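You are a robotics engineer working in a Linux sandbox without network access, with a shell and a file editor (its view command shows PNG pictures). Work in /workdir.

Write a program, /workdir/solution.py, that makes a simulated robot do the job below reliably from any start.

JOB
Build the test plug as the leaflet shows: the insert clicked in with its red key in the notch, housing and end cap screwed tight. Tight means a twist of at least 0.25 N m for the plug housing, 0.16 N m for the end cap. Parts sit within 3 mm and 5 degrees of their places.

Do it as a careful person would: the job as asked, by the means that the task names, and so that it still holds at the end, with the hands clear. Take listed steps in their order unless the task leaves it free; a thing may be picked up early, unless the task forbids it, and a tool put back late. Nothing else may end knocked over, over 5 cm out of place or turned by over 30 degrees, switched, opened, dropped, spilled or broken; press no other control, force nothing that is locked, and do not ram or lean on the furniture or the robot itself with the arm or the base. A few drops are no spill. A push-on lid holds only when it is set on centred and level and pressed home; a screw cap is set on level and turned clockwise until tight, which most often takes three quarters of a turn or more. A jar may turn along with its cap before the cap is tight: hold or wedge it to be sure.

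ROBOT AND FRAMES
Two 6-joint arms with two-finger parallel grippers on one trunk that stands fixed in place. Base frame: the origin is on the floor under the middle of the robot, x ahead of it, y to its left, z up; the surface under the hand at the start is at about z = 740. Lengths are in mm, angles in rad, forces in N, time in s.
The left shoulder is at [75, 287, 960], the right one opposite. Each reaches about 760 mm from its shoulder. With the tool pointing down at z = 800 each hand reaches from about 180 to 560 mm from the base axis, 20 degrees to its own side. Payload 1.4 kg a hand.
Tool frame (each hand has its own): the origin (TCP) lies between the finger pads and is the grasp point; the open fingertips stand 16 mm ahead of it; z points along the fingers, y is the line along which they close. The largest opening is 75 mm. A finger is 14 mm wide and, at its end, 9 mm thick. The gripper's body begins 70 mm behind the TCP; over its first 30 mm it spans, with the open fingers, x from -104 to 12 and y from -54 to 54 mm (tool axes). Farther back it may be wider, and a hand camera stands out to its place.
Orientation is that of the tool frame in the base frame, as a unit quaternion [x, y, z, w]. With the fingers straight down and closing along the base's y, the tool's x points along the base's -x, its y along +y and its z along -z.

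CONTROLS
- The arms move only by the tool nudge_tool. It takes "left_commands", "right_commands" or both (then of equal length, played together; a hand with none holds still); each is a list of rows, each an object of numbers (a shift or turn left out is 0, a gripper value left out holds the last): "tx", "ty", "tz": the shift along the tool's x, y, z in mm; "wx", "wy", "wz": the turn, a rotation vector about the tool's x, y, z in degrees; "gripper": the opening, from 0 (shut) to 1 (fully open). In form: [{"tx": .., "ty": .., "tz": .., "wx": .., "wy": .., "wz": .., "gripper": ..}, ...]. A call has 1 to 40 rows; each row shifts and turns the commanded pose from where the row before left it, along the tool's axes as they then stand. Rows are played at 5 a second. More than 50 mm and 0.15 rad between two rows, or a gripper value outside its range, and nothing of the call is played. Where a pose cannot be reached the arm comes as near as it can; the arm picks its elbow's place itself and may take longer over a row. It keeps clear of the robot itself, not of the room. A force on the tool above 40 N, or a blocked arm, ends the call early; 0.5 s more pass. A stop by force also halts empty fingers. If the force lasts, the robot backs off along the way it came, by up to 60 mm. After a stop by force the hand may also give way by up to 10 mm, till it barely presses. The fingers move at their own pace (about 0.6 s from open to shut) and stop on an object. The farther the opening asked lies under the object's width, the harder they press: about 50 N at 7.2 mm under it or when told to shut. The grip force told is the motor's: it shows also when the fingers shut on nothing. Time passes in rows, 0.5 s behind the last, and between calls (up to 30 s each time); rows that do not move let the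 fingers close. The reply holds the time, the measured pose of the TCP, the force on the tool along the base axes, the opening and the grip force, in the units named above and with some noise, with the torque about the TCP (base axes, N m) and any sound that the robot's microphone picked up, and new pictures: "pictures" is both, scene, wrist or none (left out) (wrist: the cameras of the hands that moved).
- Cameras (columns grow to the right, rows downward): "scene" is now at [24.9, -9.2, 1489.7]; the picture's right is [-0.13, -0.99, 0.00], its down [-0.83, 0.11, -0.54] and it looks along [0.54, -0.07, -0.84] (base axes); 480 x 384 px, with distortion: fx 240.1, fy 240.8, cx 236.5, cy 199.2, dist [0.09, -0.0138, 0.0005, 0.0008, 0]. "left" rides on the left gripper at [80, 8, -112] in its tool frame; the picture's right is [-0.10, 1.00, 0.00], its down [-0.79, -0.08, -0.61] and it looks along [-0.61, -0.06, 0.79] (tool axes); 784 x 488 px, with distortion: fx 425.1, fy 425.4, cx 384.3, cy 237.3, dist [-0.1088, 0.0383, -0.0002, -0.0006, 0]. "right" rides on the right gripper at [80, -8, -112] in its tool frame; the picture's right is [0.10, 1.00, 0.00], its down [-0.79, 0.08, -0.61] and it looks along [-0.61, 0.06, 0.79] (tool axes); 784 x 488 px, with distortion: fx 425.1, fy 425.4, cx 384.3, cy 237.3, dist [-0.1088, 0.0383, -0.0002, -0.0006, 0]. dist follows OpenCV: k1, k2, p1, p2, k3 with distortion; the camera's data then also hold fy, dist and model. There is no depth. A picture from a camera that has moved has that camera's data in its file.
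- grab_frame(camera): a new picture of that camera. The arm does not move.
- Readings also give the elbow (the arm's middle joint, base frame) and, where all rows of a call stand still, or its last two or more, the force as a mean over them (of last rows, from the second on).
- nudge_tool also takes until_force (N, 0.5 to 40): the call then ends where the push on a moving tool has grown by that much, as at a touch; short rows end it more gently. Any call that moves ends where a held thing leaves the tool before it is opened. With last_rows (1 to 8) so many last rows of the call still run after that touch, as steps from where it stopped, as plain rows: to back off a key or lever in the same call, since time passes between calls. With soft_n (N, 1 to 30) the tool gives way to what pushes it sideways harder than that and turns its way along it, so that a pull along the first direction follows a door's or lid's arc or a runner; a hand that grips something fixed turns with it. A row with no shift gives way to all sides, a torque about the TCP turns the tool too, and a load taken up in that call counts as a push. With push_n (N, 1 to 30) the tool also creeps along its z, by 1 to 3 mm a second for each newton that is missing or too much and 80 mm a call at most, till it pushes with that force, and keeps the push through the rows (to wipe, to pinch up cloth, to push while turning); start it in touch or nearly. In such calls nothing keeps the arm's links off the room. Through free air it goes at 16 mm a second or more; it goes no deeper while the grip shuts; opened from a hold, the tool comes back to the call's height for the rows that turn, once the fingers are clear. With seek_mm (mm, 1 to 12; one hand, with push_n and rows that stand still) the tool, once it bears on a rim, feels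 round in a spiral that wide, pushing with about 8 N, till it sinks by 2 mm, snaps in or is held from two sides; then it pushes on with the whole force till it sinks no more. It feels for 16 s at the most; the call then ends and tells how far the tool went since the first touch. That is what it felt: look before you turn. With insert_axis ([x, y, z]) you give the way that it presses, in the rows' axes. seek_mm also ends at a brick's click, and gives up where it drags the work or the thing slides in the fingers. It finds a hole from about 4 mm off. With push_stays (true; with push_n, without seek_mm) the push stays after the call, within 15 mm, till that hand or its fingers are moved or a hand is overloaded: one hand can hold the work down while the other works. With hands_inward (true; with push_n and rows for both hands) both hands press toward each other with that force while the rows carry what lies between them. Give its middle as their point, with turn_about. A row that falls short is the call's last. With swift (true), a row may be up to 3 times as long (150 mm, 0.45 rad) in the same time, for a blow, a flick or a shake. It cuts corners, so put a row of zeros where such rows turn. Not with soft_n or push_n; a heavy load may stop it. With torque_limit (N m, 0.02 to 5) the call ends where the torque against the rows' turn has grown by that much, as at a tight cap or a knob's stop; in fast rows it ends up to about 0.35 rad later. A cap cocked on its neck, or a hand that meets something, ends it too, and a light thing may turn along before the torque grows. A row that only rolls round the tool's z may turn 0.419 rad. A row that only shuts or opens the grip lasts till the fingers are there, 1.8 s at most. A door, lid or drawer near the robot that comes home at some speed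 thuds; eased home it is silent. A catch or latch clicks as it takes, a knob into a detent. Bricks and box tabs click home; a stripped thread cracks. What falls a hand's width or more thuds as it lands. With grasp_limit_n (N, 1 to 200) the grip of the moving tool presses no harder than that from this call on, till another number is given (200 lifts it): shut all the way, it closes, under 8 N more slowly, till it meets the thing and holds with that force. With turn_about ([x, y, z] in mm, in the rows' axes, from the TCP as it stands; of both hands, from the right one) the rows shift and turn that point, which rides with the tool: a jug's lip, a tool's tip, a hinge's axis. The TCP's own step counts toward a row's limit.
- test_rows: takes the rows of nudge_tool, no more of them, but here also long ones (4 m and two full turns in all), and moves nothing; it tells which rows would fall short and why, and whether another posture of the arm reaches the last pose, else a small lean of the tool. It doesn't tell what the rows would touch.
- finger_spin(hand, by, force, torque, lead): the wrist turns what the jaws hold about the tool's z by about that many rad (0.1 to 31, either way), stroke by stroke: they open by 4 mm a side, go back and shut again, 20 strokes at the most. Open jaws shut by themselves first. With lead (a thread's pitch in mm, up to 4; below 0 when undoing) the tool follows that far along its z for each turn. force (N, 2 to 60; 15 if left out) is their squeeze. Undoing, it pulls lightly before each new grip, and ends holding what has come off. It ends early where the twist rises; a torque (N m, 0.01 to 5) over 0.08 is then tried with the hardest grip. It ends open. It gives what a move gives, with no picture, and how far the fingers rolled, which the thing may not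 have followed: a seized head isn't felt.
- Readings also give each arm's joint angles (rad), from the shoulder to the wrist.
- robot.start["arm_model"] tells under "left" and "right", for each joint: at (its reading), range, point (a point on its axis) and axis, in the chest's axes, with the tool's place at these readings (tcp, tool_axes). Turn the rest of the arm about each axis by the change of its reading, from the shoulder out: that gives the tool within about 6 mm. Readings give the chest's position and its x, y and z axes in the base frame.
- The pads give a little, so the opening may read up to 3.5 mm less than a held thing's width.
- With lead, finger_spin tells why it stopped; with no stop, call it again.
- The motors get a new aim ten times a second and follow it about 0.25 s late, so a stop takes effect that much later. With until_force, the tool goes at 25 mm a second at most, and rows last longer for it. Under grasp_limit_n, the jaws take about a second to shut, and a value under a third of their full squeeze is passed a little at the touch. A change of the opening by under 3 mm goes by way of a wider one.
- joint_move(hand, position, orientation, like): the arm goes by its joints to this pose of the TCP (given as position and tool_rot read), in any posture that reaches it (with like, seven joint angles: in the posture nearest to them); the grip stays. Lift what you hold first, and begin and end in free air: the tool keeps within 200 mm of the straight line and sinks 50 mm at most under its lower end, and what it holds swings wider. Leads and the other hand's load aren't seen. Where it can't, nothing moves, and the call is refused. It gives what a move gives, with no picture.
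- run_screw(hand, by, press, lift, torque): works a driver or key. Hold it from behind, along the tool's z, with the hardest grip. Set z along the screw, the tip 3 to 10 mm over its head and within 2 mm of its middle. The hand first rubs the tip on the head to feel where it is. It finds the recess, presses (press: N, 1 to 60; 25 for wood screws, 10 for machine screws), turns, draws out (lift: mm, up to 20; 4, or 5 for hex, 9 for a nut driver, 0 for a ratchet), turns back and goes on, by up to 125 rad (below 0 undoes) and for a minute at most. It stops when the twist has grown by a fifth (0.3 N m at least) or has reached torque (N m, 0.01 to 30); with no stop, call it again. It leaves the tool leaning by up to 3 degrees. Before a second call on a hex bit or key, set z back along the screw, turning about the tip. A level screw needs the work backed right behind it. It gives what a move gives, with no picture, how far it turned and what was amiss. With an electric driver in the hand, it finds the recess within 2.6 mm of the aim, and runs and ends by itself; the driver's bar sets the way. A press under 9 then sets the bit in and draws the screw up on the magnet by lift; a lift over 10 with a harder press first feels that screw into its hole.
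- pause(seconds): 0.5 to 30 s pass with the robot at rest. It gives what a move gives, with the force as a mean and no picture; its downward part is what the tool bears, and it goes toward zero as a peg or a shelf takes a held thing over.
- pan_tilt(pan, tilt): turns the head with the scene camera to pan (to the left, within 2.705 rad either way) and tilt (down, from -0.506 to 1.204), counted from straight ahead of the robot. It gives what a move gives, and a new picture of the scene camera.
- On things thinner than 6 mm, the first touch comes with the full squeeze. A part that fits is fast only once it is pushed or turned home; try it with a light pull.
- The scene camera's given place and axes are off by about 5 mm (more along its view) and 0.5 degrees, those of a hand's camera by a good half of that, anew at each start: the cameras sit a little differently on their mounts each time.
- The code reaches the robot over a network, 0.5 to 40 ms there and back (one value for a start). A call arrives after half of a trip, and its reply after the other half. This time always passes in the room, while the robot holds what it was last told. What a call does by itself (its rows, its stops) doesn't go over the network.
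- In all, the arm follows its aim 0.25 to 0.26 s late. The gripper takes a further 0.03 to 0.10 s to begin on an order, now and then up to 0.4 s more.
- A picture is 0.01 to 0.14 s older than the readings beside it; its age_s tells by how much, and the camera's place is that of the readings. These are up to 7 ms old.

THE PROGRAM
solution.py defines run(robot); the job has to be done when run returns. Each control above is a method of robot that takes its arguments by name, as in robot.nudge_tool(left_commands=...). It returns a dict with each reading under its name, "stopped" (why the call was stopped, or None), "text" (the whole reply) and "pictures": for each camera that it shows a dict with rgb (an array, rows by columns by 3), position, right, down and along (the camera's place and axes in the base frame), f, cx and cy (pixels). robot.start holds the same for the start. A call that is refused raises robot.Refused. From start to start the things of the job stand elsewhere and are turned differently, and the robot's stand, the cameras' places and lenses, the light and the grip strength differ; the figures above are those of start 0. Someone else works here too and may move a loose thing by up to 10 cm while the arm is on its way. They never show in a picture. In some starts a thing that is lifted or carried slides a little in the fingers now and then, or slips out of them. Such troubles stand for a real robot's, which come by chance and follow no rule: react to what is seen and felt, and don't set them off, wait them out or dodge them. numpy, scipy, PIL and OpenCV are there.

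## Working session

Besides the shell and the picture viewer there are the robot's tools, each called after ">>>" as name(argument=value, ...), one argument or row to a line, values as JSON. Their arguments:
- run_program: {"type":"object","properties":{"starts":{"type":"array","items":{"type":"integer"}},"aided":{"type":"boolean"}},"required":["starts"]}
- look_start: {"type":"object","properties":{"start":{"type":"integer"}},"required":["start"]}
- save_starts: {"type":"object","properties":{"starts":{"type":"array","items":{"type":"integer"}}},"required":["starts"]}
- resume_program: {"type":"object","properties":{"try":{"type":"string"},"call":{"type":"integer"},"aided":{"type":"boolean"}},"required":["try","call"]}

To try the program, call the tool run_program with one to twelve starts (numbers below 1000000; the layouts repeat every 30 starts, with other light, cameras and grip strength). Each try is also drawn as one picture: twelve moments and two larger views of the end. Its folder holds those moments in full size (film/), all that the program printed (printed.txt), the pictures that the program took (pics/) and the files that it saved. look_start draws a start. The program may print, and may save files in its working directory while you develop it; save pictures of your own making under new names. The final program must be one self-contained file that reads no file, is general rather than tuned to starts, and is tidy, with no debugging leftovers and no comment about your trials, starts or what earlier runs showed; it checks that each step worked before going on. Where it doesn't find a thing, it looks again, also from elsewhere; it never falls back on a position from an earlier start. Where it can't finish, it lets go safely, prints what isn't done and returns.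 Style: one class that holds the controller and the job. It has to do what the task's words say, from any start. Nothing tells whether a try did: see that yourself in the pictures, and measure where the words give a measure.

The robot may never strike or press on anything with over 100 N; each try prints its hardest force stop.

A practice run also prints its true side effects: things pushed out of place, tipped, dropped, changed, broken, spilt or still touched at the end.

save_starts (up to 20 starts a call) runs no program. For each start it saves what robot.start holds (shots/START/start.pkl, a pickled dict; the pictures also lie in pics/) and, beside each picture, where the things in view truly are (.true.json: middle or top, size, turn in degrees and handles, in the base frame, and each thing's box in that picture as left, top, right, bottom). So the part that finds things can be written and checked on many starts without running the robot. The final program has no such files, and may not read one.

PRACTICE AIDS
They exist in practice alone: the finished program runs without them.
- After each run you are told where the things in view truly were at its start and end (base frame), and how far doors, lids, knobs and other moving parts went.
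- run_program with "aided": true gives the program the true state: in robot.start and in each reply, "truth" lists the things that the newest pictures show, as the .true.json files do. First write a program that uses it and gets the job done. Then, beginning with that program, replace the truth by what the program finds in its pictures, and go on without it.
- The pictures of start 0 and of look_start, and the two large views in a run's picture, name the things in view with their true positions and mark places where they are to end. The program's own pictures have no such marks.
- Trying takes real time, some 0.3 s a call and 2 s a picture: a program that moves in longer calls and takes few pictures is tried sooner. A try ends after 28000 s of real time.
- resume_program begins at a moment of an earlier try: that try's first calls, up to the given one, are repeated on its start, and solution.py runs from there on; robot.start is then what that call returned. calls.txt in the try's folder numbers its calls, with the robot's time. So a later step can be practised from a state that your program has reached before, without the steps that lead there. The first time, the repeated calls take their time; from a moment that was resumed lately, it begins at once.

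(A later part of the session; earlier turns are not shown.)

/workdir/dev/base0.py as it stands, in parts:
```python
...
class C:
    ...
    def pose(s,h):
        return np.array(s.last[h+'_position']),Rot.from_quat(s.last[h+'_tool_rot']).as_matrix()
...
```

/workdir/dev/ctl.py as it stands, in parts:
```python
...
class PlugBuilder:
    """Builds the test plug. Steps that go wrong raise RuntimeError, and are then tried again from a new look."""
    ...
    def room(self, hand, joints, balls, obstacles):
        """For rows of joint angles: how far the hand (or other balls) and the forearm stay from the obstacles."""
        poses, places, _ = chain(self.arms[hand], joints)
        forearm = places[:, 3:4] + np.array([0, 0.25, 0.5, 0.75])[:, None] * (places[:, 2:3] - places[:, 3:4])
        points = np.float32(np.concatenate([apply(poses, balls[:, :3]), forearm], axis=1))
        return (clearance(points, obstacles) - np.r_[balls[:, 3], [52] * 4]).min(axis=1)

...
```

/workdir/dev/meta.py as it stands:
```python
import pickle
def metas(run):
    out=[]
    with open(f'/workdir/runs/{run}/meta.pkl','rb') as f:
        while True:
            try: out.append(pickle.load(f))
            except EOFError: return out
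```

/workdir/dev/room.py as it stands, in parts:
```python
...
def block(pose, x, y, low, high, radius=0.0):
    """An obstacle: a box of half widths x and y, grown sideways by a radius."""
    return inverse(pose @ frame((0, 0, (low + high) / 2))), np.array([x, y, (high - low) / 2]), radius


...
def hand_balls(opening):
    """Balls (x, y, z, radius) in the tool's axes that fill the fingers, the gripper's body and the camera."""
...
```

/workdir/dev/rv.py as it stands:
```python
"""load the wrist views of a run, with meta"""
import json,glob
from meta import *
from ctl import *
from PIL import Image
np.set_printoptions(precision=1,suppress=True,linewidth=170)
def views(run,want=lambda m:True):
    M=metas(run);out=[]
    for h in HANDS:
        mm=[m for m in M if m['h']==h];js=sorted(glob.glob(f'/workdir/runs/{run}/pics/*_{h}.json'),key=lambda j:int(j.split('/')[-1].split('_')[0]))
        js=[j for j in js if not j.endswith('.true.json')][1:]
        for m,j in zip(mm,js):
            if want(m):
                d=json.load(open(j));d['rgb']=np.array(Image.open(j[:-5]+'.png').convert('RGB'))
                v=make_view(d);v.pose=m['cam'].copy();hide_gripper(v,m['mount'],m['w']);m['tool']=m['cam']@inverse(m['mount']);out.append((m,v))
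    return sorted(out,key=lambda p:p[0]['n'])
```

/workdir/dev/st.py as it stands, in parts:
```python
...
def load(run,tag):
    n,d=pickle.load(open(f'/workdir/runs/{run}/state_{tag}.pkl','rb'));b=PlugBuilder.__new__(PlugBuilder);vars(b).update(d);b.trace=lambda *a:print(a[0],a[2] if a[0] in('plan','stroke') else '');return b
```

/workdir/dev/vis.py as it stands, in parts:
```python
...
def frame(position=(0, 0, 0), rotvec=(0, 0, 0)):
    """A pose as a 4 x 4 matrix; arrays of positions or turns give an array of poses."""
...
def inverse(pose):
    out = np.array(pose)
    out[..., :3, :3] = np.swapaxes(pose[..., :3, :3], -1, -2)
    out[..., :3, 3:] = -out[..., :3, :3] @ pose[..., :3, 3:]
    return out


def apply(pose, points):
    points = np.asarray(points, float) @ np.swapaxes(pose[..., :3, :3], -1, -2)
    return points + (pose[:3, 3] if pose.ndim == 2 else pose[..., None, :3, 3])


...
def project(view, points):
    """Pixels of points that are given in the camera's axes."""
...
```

View /workdir/view/a.png

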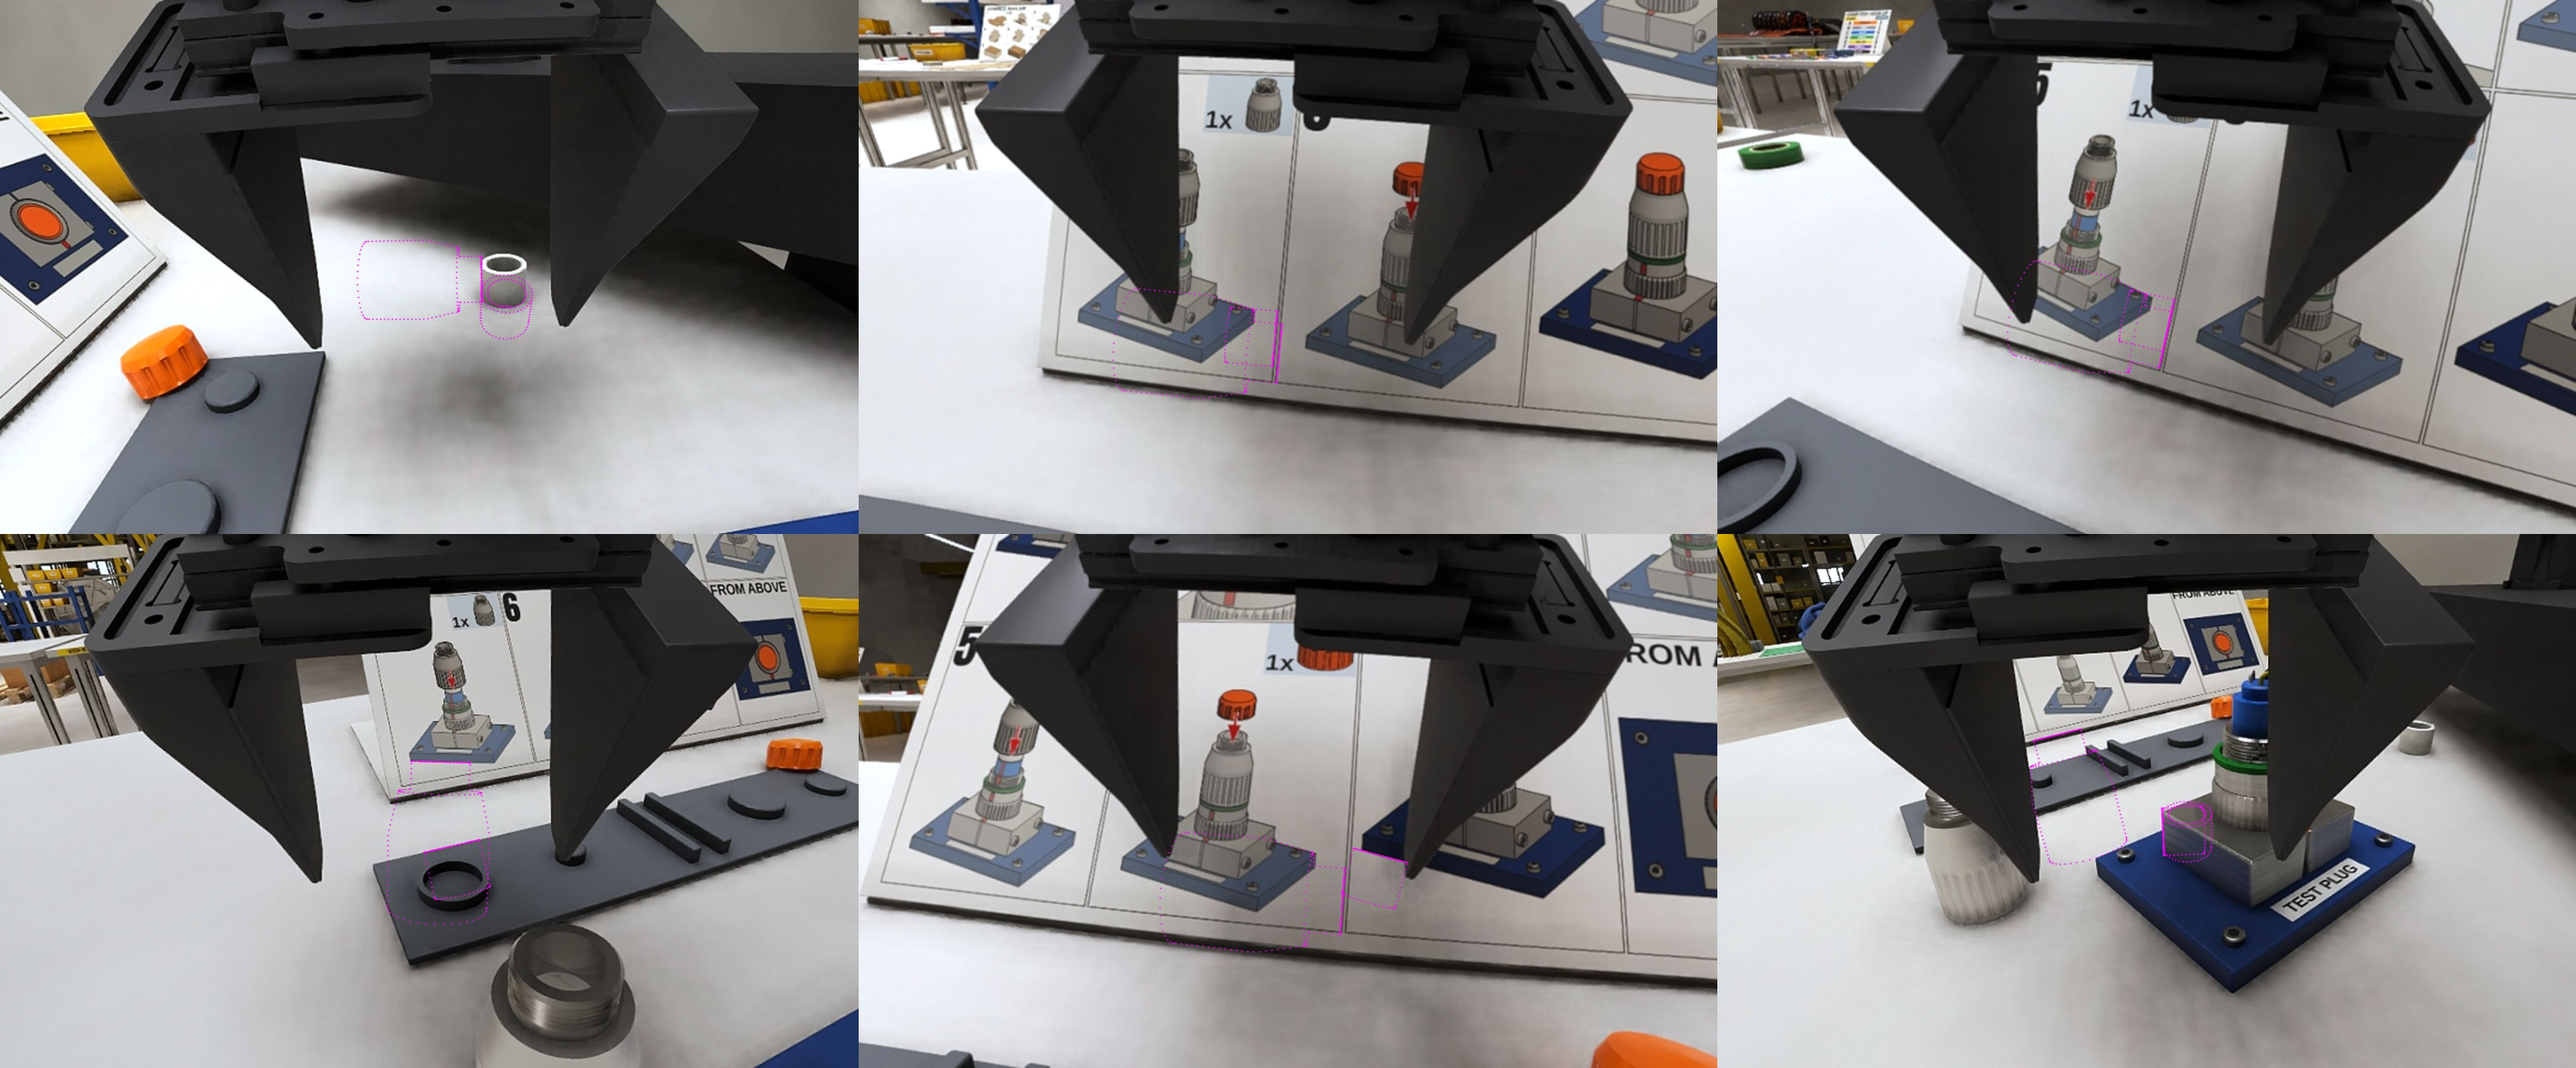

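```bash
cd /workdir; sed -n '/^def slopes/,$p' dev/vis.py; cat dev/probe.py
```

```text
def slopes(view, blur):
    smooth = cv2.GaussianBlur(view.rgb, (0, 0), blur)
    clear = (cv2.dilate(view.hidden, np.ones((5, 5), np.uint8)) == 0)[..., None] * np.float32(blur / 8)
    return cv2.Sobel(smooth, -1, 1, 0) * clear, cv2.Sobel(smooth, -1, 0, 1) * clear


def match_shifts(view, pose, rows, shifts, gradient):
    """How well the outline matches the picture when the thing is moved by each of the shifts."""
    _, normals = on_picture(view, pose, rows)
    pixels = pixels_of(view, apply(pose, rows[:, :3]) + shifts[:, None])
    right, down = (sample(image, pixels) for image in gradient)
    nx, ny = (normals[:, i, None].astype(np.float32) for i in (0, 1))
    colours = rows[:, 9:12].astype(np.float32)
    strength = np.maximum(contrast(right * nx + down * ny, colours)
                          - np.sqrt(np.mean((down * nx - right * ny) ** 2, axis=-1)), 0)
    return strength / (strength + 5) @ rows[:, 12] / rows[:, 12].sum()


def peaks(ratings, places, count, apart):
    """The indices of the best ratings whose places lie apart."""
    found, ratings = [], ratings.copy()
    for _ in range(count):
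        found.append(ratings.argmax())
        ratings[np.linalg.norm(places - places[found[-1]], axis=1) < apart] = -np.inf
    return sorted(set(found), key=found.index)


def boldest_step(scan, gap, stiffness, reach):
    """Tries a swarm of steps, and returns the one that lays most of the outline on edges."""
    random, jacobian, bins = np.random.default_rng(0), np.float32(scan.jacobian), scan.offsets.shape[1]
    found = np.float32(np.where(scan.covered, 0.4, scan.strength / (scan.strength + 4)) * scan.weight[:, None])
    motion = jacobian.T @ (jacobian * scan.weight[:, None]) / scan.weight.sum()
    steps, first = np.zeros((1, 6)), np.arange(len(found)) * bins
    for count, spread, width in ((10000, 0.25 * reach, 1.5), (40, 0.6, 1.2), (40, 0.4, 1.0), (40, 0.25, 0.9)):
        gain = np.max([np.roll(found, shift, axis=1) * np.float32(np.exp(-0.125 * (shift / width) ** 2))
                       for shift in range(-6, 7)], axis=0)
        scatter = np.linalg.cholesky(np.linalg.inv(motion / spread ** 2 + np.diag(stiffness)))
        steps = steps[:, None] + (random.normal(size=(len(steps), count, 6)) * (np.arange(count) > 0)[:, None]) @ scatter.T
        index = np.clip(np.float32(2 * steps) @ jacobian.T + np.float32(bins / 2), 0, bins - 1).astype(np.int32)
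        merit = 0.4 * gain.take(index + first).sum(axis=-1) - 0.5 * (steps - gap) ** 2 @ stiffness
        best = np.argsort(-merit[0])[:48] if len(steps) == 1 else np.arange(len(steps)) * count + merit.argmax(axis=1)
        steps, merit = steps.reshape(-1, 6)[best], merit.ravel()[best]
    return steps[merit.argmax()]


def nearest_step(scan, gap, stiffness, reach):
    """The step that lays the outline on the nearest edges, how much of it then lies on them, and how much is in view."""
    merit = scan.strength / (scan.strength + 8) * np.exp(-0.5 * (scan.offsets / (0.7 * reach)) ** 2)
    best = np.arange(len(merit)), merit.argmax(axis=1)
    offset, strength, jacobian = scan.offsets[best], scan.strength[best], scan.jacobian
    shown, step = scan.weight * ~scan.covered[:, merit.shape[1] // 2], np.zeros(6)
    for _ in range(3):
        weight = (shown * strength / (strength + 5) / max(0.7, 0.4 * reach) ** 2
                  / (1 + ((offset - jacobian @ step) / (0.4 * reach)) ** 2) ** 2)
        step = np.linalg.solve(jacobian.T @ (jacobian * weight[:, None]) + np.diag(stiffness),
                               jacobian.T @ (weight * offset) + stiffness * gap)
    found = strength / (strength + 2) * np.exp(-0.5 * ((offset - jacobian @ step) / 0.9) ** 2)
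    return step, shown @ found / max(shown.sum(), 1e-6), shown.sum() / scan.weight.sum()


def fit(views, outline, pose, prior, sigma, height=0, reaches=(10, 5, 2, 1.5, 1.5)):
    """Moves a thing's pose till its outline lies on the edges in one or more pictures.

    sigma tells how far the point at a height on its axis may shift, and the thing turn, from prior (base axes).
    The result holds the pose, the share of the outline that was found, and the share that was in view.
    """
    pivot, stiffness = frame(height * UP), 1 / np.array(sigma, float) ** 2
    for reach in reaches:
        centre = apply(pose, height * UP)
        scans = [scan_edges(view, pose, outline(eye_of(view, pose)), centre, reach) for view in views]
        scan = Scan(*map(np.concatenate, zip(*scans)))
        gap = gap_between(pose @ pivot, prior @ pivot)
        if reach > 4:
            step = boldest_step(scan, gap, stiffness, reach)
        else:
            step, score, seen = nearest_step(scan, gap, stiffness, reach)
        pose = frame(centre + step[:3], step[3:]) @ frame(-centre) @ pose
    return SimpleNamespace(pose=pose, score=score, share=seen, merit=score * min(1, 0.5 + seen) - 0.01 * gap ** 2 @ stiffness)


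def snap(view, outline, pose, span, sigma, height=0, starts=2):
    """Seeks a thing within span (mm) of a pose across the line of sight, and fits it there."""
    sight = unit(apply(pose, height * UP) - view.pose[:3, 3])
    across = unit(np.cross(sight, view.pose[:3, 1]))
    step = max(1.0, span / 12)
    steps = np.arange(-span, span + 0.1, step)
    shifts = grid_of(steps, steps, [0]) @ np.array([across, np.cross(sight, across), sight])
    stiffness = 1 / np.array(sigma[:3], float) ** 2
    shifts -= np.outer(shifts @ (stiffness * sight) / (stiffness @ sight ** 2), sight)
    ratings = match_shifts(view, pose, outline(eye_of(view, pose)), shifts, slopes(view, 1.5 + step))
    return max((fit([view], outline, frame(shifts[index]) @ pose, pose, sigma, height)
                for index in peaks(ratings, shifts, starts, 3.5)), key=lambda result: result.merit)


FINGER_TIP, FINGER_HEEL, FINGER_ROOT = (5.2, 0.15, 16.0), (-5.3, 0.1, 15.8), (-43.8, 0.4, -27.7)
FINGER_NAIL, FINGER_KNEE = (6.2, 2.6, 16.0), (6.0, 7.7, -11.6)


def finger_points(points, side, opening):
    return (np.array(points) + (0, opening / 2, 0)) * (1, side, 1)


def finger_outline(opening):
    rows = []
    for side in (-1, 1):
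        tip, heel, root, nail, knee = finger_points(
            [FINGER_TIP, FINGER_HEEL, FINGER_ROOT, FINGER_NAIL, FINGER_KNEE], side, opening)
        for start, end, first, last, count, outward in ((tip, heel, 0.2, 0.8, 4, (0, -side, 0)),
                                                        (heel, root, 0.05, 0.4, 10, (0, -side, 0)),
                                                        (nail, knee, 0.1, 0.9, 16, (0, side, 0)),
                                                        (tip, nail, 0.3, 0.7, 3, (1, 0, 0))):
            points = start + np.linspace(first, last, count)[:, None] * (end - start)
            rows.append(edge_rows(points, unit(end - start), outward, DARK, 1.0))
    return np.vstack(rows)


def grid_of(xs, ys, zs):
    return np.stack(np.meshgrid(xs, ys, zs), axis=-1).reshape(-1, 3)


def find_mount(view, mount, opening):
    """The hand camera's true place in the tool's axes, from where the fingertips stand in its picture."""
    rows, tool = finger_outline(opening), view.pose @ inverse(mount)
    shifts = grid_of(np.arange(-9, 9.1, 0.5), np.arange(-9, 9.1, 0.5), np.arange(-9, 9.1, 3)) @ view.pose[:3, :3].T
    first = frame(shifts[match_shifts(view, tool, rows, shifts, slopes(view, 1.5)).argmax()]) @ tool
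    result = fit([view], lambda eye: rows, first, tool, (3, 3, 3, 0.005, 0.005, 0.005), reaches=(4, 3, 2, 1.5, 1.5))
    return inverse(result.pose) @ view.pose


def hide(view, points, margin):
    """Marks the convex hull of points (camera's axes) as covered."""
    hull = cv2.convexHull(np.round(project(view, points)).astype(np.int32))
    cv2.fillConvexPoly(view.hidden, hull, 1)
    cv2.polylines(view.hidden, [hull], True, 1, 2 * margin + 1)


def hide_gripper(view, mount, opening):
    for side in (-1, 1):
        for points in ([FINGER_TIP, FINGER_HEEL, FINGER_NAIL, FINGER_KNEE, FINGER_ROOT],
                       [FINGER_KNEE, FINGER_ROOT, (8, 25, -53), (8, 25, -70), (-60, 0, -60), (6, 0, -70)]):
            hide(view, apply(inverse(mount), finger_points(points, side, opening)), 2)
    hide(view, apply(inverse(mount), grid_of((9, -40), (-62, 62), (-59, -72))), 2)


# The fixture's frame: the origin on the plug's axis at the foot of the plate, x toward the label and the notch.
FOOT, PLATE, BLOCK, FLANGE, RIM = 2.8, 8.0, 32.3, 59.1, 72.4

SHAPES = {
    "insert": turned_shape([(-1, 0, ANY, 0), (12.96, 0, ANY, 0.5), (12.96, 37.6, ANY, 0.5), (9.2, 37.6, ANY, 0.3),
                            (9.2, 42.6, ANY, 0.5), (-1, 42.6, ANY, 0)], BLUE),
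    "sleeve": turned_shape([(9.53, 0, DARK, 0.4), (12.57, 0, ANY, 0.5), (12.57, 21.0, ANY, 0.5), (9.53, 21.0, DARK, 0.8)], ANY),
    "housing": turned_shape([(17, 0, ANY, 0), (21, 0, ANY, 0.5), (21, 31.7, ANY, 0), (17, 49.2, ANY, 1), (12.08, 49.2, ANY, 0),
                             (12.08, 61.4, ANY, 1), (8.93, 61.4, ANY, 1.5), (8.93, 46, ANY, 0)], ANY),
    "cap": turned_shape([(13.3, 0, DARK, 1), (16.9, 0, ANY, 0.5), (16.9, 15.2, ANY, 0.3), (15.05, 19.4, ANY, 0.7),
                         (-1, 19.4, ANY, 0), (-1, 15, ANY, 0), (13.3, 15, ANY, 0)], ORANGE),
}
SEATS = {"ring": 59.1, "insert": 50.2, "sleeve": 87.7, "housing": 63.7, "cap": 112.8}


def ring_outline(eye):
    """The ring's section is a square with round corners."""
    middle = circle_edge(19.2, 2.0, GREEN)
    across = unit(np.cross(middle[:, 3:6], eye - middle[:, :3]))
    offset = across * (0.87 + 0.92 * (np.hypot(across[:, 0], across[:, 1]) + np.abs(across[:, 2])))[:, None]
    return np.vstack([edge_rows(middle[:, :3] + side * offset, middle[:, 3:6], side * across, GREEN, 1.0) for side in (-1, 1)])


def outline_of(name):
    return ring_outline if name == "ring" else lambda eye: turned_outline(SHAPES[name], eye)


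def in_fixture(points, built):
    """Whether points lie in the fixture, or in a part that is built on it (built is a dict of their heights)."""
    radius, z = np.hypot(points[..., 0], points[..., 1]), points[..., 2]
    inside = (np.abs(points[..., 0]) < 30.3) & (np.abs(points[..., 1]) < 37) & (z < BLOCK - 0.4)
    inside |= (radius < 21) & (z < FLANGE - 0.3) | (radius < 16.6) & (z < RIM - 0.3)
    inside &= (radius > 13.6) | (z < SEATS["insert"])
    for name in SHAPES.keys() & built.keys():
        inside |= SHAPES[name].solid(points - built[name] * UP)
    return inside


def fixture_outline(eye, built):
    """The edges of the fixture and of the parts that are built on it."""
    top = box_edge(-50, 50, -65, 65, PLATE, BLUE, 1, 4)
    block = box_edge(-29.8, 29.8, -35.9, 35.9, BLOCK, NOT_BLUE, 0.7, 2)
    rows = [top[facing(top, eye) < 0], block[facing(block, eye) < 0], box_edge(34.0, 46.3, -28.2, 28.2, 9.5, BRIGHT)]
    rows += [circle_edge(1.77, 13.1, DARK, 1.5, 8, (x, y)) for x in (-38.1, 38.1) for y in (-53.15, 53.15)]
    rows += [line_edge((22, side * 2.5, BLOCK), (28.5, side * 2.5, BLOCK), (0, side, 0), RED, 1, 1.5) for side in (-1, 1)]
    if "insert" not in built:
        rows += [circle_edge(13.25, RIM, DARK), circle_edge(16.8, RIM, ANY, 0.3)]
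    if "sleeve" in built and "housing" not in built:
        ring = ring_outline(eye - built["ring"] * UP)
        ring[:, 2], ring[:, 12] = ring[:, 2] + built["ring"], 0.8
        rows.append(ring[ring[:, :2] @ unit(eye[:2]) > -6])
    for name in (name for name in SHAPES if name in built):
        part = turned_outline(SHAPES[name], eye - built[name] * UP)
        part[:, 2] += built[name]
        rows.append(part[part[:, 2] > RIM + 0.5])
    return in_sight(np.vstack(rows), eye, lambda points: in_fixture(points, built))


def outline_at_fixture(name, pose, built):
    """A part's outline, without what the fixture and the plug cover of it at this pose in the fixture's frame."""
    in_bore = name == "insert" and np.hypot(*pose[:2, 3]) < 8 and pose[2, 3] > 40

    def solid(points):
        points = apply(pose, points)
        return in_fixture(points, built) | (points[..., 2] < RIM + 1) & in_bore

    def outline(eye):
        rows = outline_of(name)(eye)
        shown = in_sight(rows, eye, solid)
        return shown if len(shown) else rows[:1]

    return outline
from full import *
def run(robot):
    b=Dev(Spy(robot));rng=np.random.default_rng(0);D=[]
    b.park('left');b.park('right');t=time.time()
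    for k in range(1200):
        h=HANDS[k%2];arm=b.arms[h];q0=b.joints(h)
        while True:
            P=frame((rng.uniform(190,480),rng.uniform(-420,420),rng.uniform(760,900)))@pointing(rng.uniform(0,6.28),rng.uniform(-.95,.95))
            q,ok=solve(arm,P[None],margin=.05)
            if ok[0]: break
        Q=np.linspace(q0,q[0],13);Ps=chain(arm,Q)[0];st=inverse(Ps[:-1])@Ps[1:]
        rows=[dict(zip(("tx","ty","tz","wx","wy","wz"),r.tolist())) for r in np.hstack([st[:,:3,3],np.degrees(turn_of(st))])]
        try: r=robot.test_rows(**{h+'_commands':rows})
        except robot.Refused as e: r={'text':'REF '+str(e)}
        D.append((h,Q,r['text']))
        if time.time()-t>420: break
    pickle.dump((b.arms,D,b.joints('left'),b.joints('right')),open('probe.pkl','wb'));print(len(D))
```

```bash
cd /workdir; sed -n '/^def find_spots/,/^def hide_scenery/p' dev/scene.py; sed -n '/^def spot_rat/,/^def find_spots/p' dev/scene.py; grep -n "^def " dev/scene.py dev/vis.py | tr '\n' ' '
```

```text
def find_spots(view, bench, names, shunned, known):
    """The likeliest place of each named part, and its rating.

    Places where a part was sought in vain are shunned; the one where it was last known to be is favoured.
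    """
    size = view.focal[0] * -view.pose[2, 2] / (view.pose[2, 3] - TABLE)
    maps = colour_maps(view)
    plain = share(maps.tint, 0.5, 0.3)
    grey = oddness(view, bench.board, size) * plain
    disc = cv2.getStructuringElement(cv2.MORPH_ELLIPSE, (2 * int(10 * size + 0.5) + 1,) * 2)
    holes = share(cv2.morphologyEx(maps.grey, cv2.MORPH_BLACKHAT, disc), 10, 110) * grey
    images = {"ring": share(maps.green, 0.03, 0.25), "cap": share(maps.orange, 0.3, 0.7) * share(maps.red, 0.1, 0.35),
              "insert": share(maps.blue, 0.3, 0.7), "housing": grey, "sleeve": grey}
    poses = poses_round(bench.board, (320, 440, 0), (3, 3, 1))
    poses = poses[apply(inverse(bench.brink), poses[:, :3, 3])[:, 0] < -15]
    local = apply(inverse(bench.board), poses[:, :3, 3])
    poses[:, 2, 3] += BOARD[2] * (np.abs(local[:, :2]) < BOARD[:2]).all(axis=1)
    weight = share(np.linalg.norm(local, axis=1), 480, 300)
    free, spots = np.float32(view.hidden == 0), {}
    for name in (name for name in images if name in names):
        radius, height = SIZES[name]
        points = np.vstack([drum(0.7 * radius, 0.25 * height, 0.6 * height, 8), drum(0.3 * radius, 0.45 * height, 0.9 * height, 4)])
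        rating = mean_at(view, images[name] * free, poses, drum(radius - 2, 4, 11) if name == "ring" else points)
        if images[name] is grey:
            around = mean_at(view, grey * free, poses, drum(radius + 6, 0.4 * height, 0.6 * height))
            rating *= 0.3 + 0.7 * mean_at(view, holes * free, poses, drum(3.5, height - 2, height, 3))
            rating *= 0.3 + around if name == "housing" else 1.2 - around
        for place in shunned.get(name, ()):
            rating[np.linalg.norm(poses[:, :2, 3] - place[:2], axis=1) < 25] = 0
        if name in known and images[name] is grey:
            rating[np.linalg.norm(poses[:, :2, 3] - middle_of(name, known[name])[:2], axis=1) < 25] *= 2.5
        best = np.argmax(weight * rating)
        spots[name] = poses[best], rating[best]
        outline = project(view, apply(inverse(view.pose) @ poses[best], drum(radius + 5, 0, height + 5)))
        free = np.minimum(free, cv2.fillConvexPoly(np.ones_like(free), cv2.convexHull(np.int32(outline.round())), 0.3))
    return spots


def hide_scenery(view, fixture, leaflet, height):
dev/scene.py:9:def share(values, none, full): dev/scene.py:13:def colour_maps(view): dev/scene.py:21:def mean_at(view, image, poses, points): dev/scene.py:27:def poses_round(middle, spans, steps): dev/scene.py:33:def best_pose(rate, middle, spans, steps): dev/scene.py:42:def rectangle(x, y, z, count=5): dev/scene.py:48:def find_board(view): dev/scene.py:64:def find_fixture(view, middle, spans, steps): dev/scene.py:83:def on_sheet(places): dev/scene.py:88:def find_leaflet(view, board): dev/scene.py:100:def find_brink(view, board, fixture): dev/scene.py:110:def drum(radius, low, high, count=12): dev/scene.py:114:def middle_of(name, pose): dev/scene.py:118:def hull_of(name, pose): dev/scene.py:123:def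 oddness(view, board, size): dev/scene.py:139:def find_spots(view, bench, names, shunned, known): dev/scene.py:177:def hide_scenery(view, fixture, leaflet, height): dev/vis.py:25:def frame(position=(0, 0, 0), rotvec=(0, 0, 0)): dev/vis.py:34:def frame_of_axes(position, axes): dev/vis.py:38:def inverse(pose): dev/vis.py:45:def apply(pose, points): dev/vis.py:50:def turn_of(pose): dev/vis.py:54:def gap_between(start, end): dev/vis.py:59:def unit(vectors): dev/vis.py:64:def make_view(picture): dev/vis.py:78:def project(view, points): dev/vis.py:90:def sample(image, pixels, border=0, order=cv2.INTER_LINEAR): dev/vis.py:101:def edge_rows(points, along, outward, colour, weight): dev/vis.py:107:def line_edge(start, end, outward, colour, weight=1.0, spacing=2.5): dev/vis.py:114:def box_edge(x0, x1, y0, y1, z, colour, weight=1.0, trim=1.5): dev/vis.py:121:def circle_edge(radius, z, colour, weight=1.0, count=40, centre=(0, 0)): dev/vis.py:127:def flank_edge(eye, low, high, colour, weight=1.0): dev/vis.py:141:def facing(rows, eye): dev/vis.py:146:def in_sight(rows, eye, solid): dev/vis.py:152:def pixels_of(view, points): dev/vis.py:156:def eye_of(view, pose): dev/vis.py:161:def on_picture(view, pose, rows): dev/vis.py:168:def contrast(slope, colours): dev/vis.py:178:def scan_edges(view, pose, rows, centre, reach): dev/vis.py:201:def turned_shape(profile, colour): dev/vis.py:216:def turned_rows(shape, eye): dev/vis.py:232:def turned_outline(shape, eye): dev/vis.py:242:def slopes(view, blur): dev/vis.py:248:def match_shifts(view, pose, rows, shifts, gradient): dev/vis.py:260:def peaks(ratings, places, count, apart): dev/vis.py:269:def boldest_step(scan, gap, stiffness, reach): dev/vis.py:287:def nearest_step(scan, gap, stiffness, reach): dev/vis.py:302:def fit(views, outline, pose, prior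, sigma, height=0, reaches=(10, 5, 2, 1.5, 1.5)): dev/vis.py:322:def snap(view, outline, pose, span, sigma, height=0, starts=2): dev/vis.py:340:def finger_points(points, side, opening): dev/vis.py:344:def finger_outline(opening): dev/vis.py:358:def grid_of(xs, ys, zs): dev/vis.py:362:def find_mount(view, mount, opening): dev/vis.py:371:def hide(view, points, margin): dev/vis.py:378:def hide_gripper(view, mount, opening): dev/vis.py:401:def ring_outline(eye): dev/vis.py:409:def outline_of(name): dev/vis.py:413:def in_fixture(points, built): dev/vis.py:424:def fixture_outline(eye, built): dev/vis.py:444:def outline_at_fixture(name, pose, built): 
```

```bash
cd /workdir; cat > dev/tbody.py <<'EOF'
from rv import *
V=views('054_start151')
out=[]
for m,v in V:
    P=apply(inverse(v.pose),np.array([[170,y,860.] for y in range(-430,431,20)]));u=project(v,P)
    ok=(P[:,2]>50)&(u[:,0]>0)&(u[:,0]<784)&(u[:,1]>0)&(u[:,1]<488)
    if ok.sum()>5: print(m['n'],m['h'],ok.sum(),v.pose[:3,3],v.pose[:3,2]);out.append((m,v))
ims=[]
for m,v in out[:4]:
    im=np.clip(v.rgb*2.2,0,255).astype(np.uint8).copy()
    for (x,z),c in (((182,910),(255,0,0)),((160,910),(255,255,0)),((182,800),(0,255,0)),((160,800),(0,255,255))):
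        P=apply(inverse(v.pose),np.array([[x,y,z] for y in range(-430,431,5)],float));u=project(v,P[P[:,2]>50])
        for p in u.astype(int): cv2.circle(im,tuple(map(int,p)),1,c,-1)
    ims.append(im[::-1,::-1,::-1])
while len(ims)<4: ims.append(0*ims[0])
cv2.imwrite('view/a.png',np.vstack([np.hstack(ims[:2]),np.hstack(ims[2:])]))
EOF
rm -f view/a.png; python3 dev/tbody.py
```

```text
8 left 18 [431.5  21.  986.6] [-0.6 -0.2 -0.8]
10 left 14 [294.8  90.9 989.3] [ 0.1 -0.6 -0.8]
14 left 18 [383.5 -84.3 871.3] [-0.7 -0.6 -0.5]
19 right 15 [ 290.4 -160.4  986.6] [ 0.1  0.6 -0.8]
21 right 20 [429.2 -89.8 991.1] [-0.6  0.3 -0.8]
33 right 9 [ 327.3 -113.5  963. ] [-0.1  0.6 -0.8]
35 right 7 [ 328.1 -116.9  945.4] [-0.1  0.6 -0.8]
37 right 8 [ 330.1 -117.6  945.1] [-0.1  0.6 -0.8]
43 right 8 [ 329.9 -118.4  949.3] [-0.1  0.6 -0.8]
59 left 14 [321.9  43.3 993.7] [-0.  -0.6 -0.8]
61 left 11 [319.6  41.6 978.5] [-0.  -0.6 -0.8]
63 left 12 [321.6  43.5 979.6] [-0.  -0.6 -0.8]
65 left 7 [321.   42.9 954.7] [-0.  -0.6 -0.8]
70 left 12 [322.   45.  978.6] [-0.1 -0.6 -0.8]
74 left 18 [373.  -92.  880.3] [-0.7 -0.6 -0.5]
92 right 23 [ 334.5 -250.7  995.4] [-0.5  0.4 -0.8]
118 right 22 [ 334.5 -248.6  998.5] [-0.5  0.4 -0.8]
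123 left 12 [538.3 157.1 879.8] [-0.1 -0.9 -0.5]
125 left 16 [306.7 -61.6 902.1] [-0.3 -0.8 -0.5]
136 right 17 [ 350.4 -136.7  995. ] [-0.4  0.5 -0.8]
138 right 9 [ 379.3 -176.8  917.4] [-0.3  0.7 -0.7]
140 right 11 [ 378.8 -272.1  989.7] [-0.1  0.6 -0.8]
142 right 27 [ 252.7 -215.7  880.3] [ 0.2  0.9 -0.5]
148 right 22 [ 258.8 -150.  1012. ] [ 0.3  0.6 -0.8]
150 right 21 [ 410.9 -118.2 1012.7] [-0.5  0.4 -0.8]
170 left 18 [323.1 163.9 878.9] [ 0.2 -0.9 -0.5]
176 left 15 [461.2   8.8 881.7] [-0.3 -0.8 -0.5]
185 right 21 [ 411.4 -121.6 1013. ] [-0.5  0.4 -0.8]
189 right 11 [ 230.6 -132.3 1010.6] [ 0.4  0.5 -0.8]
195 right 20 [ 289.6 -161.9 1015.8] [ 0.1  0.6 -0.8]
197 right 29 [ 429.8  -89.7 1012.4] [-0.6  0.3 -0.8]
213 right 22 [ 333.4 -251.4  996.9] [-0.5  0.4 -0.8]
215 right 9 [ 456.  -114.8  997.2] [-0.2  0.6 -0.8]
220 left 16 [307.1 -60.9 910. ] [-0.3 -0.8 -0.5]
248 right 13 [ 453.4 -261.   886.6] [ 0.2  0.9 -0.5]
252 right 30 [ 314.2 -378.3  882.9] [ 0.2  0.9 -0.5]
256 right 31 [ 438.8 -329.3  884.1] [-0.3  0.8 -0.5]
271 right 21 [ 532.4 -171.5  882.3] [-0.3  0.8 -0.5]
284 right 27 [ 528.8 -173.7  879.6] [-0.5  0.7 -0.5]
294 right 35 [ 273.3 -423.5  885.2] [ 0.2  0.9 -0.5]
314 left 23 [329.1  23.  962. ] [-0.4 -0.6 -0.6]
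322 left 16 [309.3 -62.7 911.1] [-0.3 -0.8 -0.5]
```

View /workdir/view/a.png

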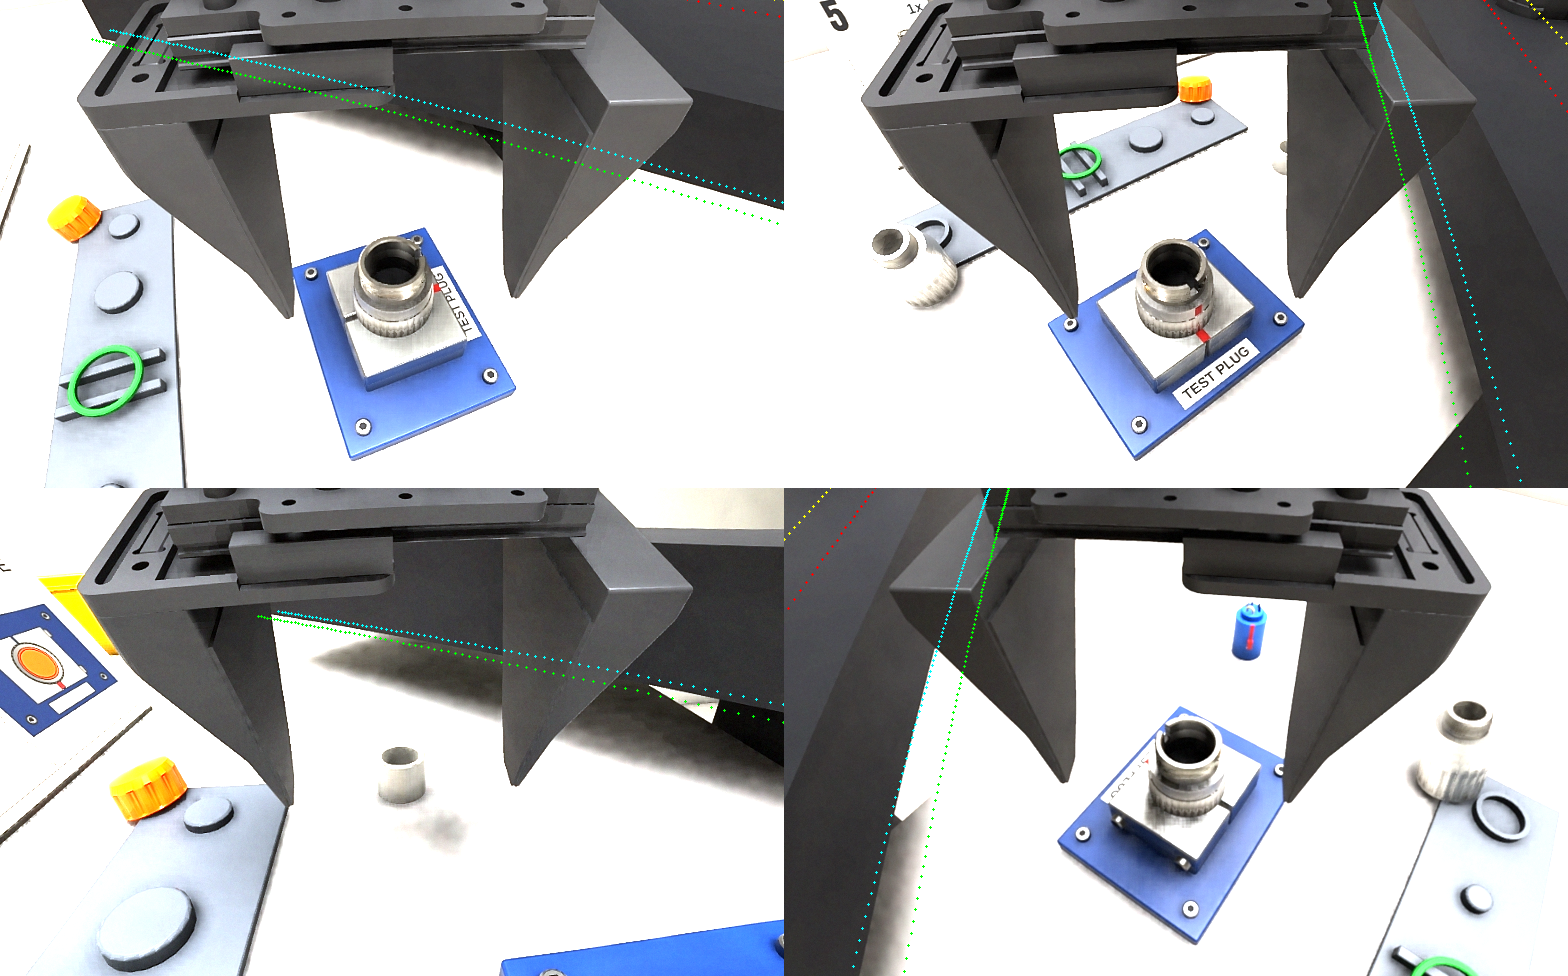

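```bash
cd /workdir; ls runs/*/probe.pkl; cat > dev/tprobe.py <<'EOF'
from ctl import *
import pickle,glob,re,collections
arms,D,ql,qr=pickle.load(open(glob.glob('/workdir/runs/*/probe.pkl')[0],'rb'))
print(len(D));c=collections.Counter(re.sub(r'[\d.]+','N',t)[:230] for h,Q,t in D)
for k,v in c.most_common(8): print(v,repr(k))
b=PlugBuilder.__new__(PlugBuilder);b.arms=arms
beam=[block(frame(),162,430,797,885)]
rows=[]
for h,Q,t in D:
    g=b.room(h,Q[1:],hand_balls(75),beam)
    rows.append((g.min(),g[-1],'itself' in t or 'robot' in t))
rows=np.array(rows)
for lo in range(-40,70,5):
    m=(rows[:,0]>=lo)&(rows[:,0]<lo+5);print(lo,m.sum(),rows[m,2].sum())
EOF
python3 dev/tprobe.py
```

```text
runs/042_start8/probe.pkl
1200
1070 'every row is in reach'
17 "left hand would fall short: row N (row N: the arm would meet the robot's body; short by N mm and N rad; no clear posture reaches the last pose from here; it does with the tool turned by [-N, N, -N] rad about the base axes)"
16 "left hand would fall short: row N (row N: the arm would meet the robot's body; short by N mm and N rad; no clear posture reaches the last pose from here)"
14 "right hand would fall short: row N (row N: the arm would meet the robot's body; short by N mm and N rad; no clear posture reaches the last pose from here)"
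10 "left hand would fall short: row N (row N: the arm would meet the robot's body; short by N mm and N rad; no clear posture reaches the last pose from here; it does with the tool turned by [-N, N, N] rad about the base axes)"
10 "right hand would fall short: row N (row N: the arm would meet the robot's body; short by N mm and N rad; no clear posture reaches the last pose from here; it does with the tool turned by [N, N, N] rad about the base axes)"
9 "left hand would fall short: row N, N (row N: the arm would meet the robot's body; short by N mm and N rad; no clear posture reaches the last pose from here)"
9 "right hand would fall short: row N, N (row N: the arm would meet the robot's body; short by N mm and N rad; no clear posture reaches the last pose from here)"
-40 2 2.0
-35 12 12.0
-30 11 9.0
-25 10 8.0
-20 19 15.0
-15 22 15.0
-10 25 16.0
-5 29 13.0
0 40 5.0
5 25 1.0
10 32 0.0
15 31 0.0
20 16 0.0
25 25 1.0
30 20 0.0
35 18 0.0
40 30 0.0
45 28 0.0
50 29 0.0
55 20 0.0
60 28 0.0
65 22 0.0
```

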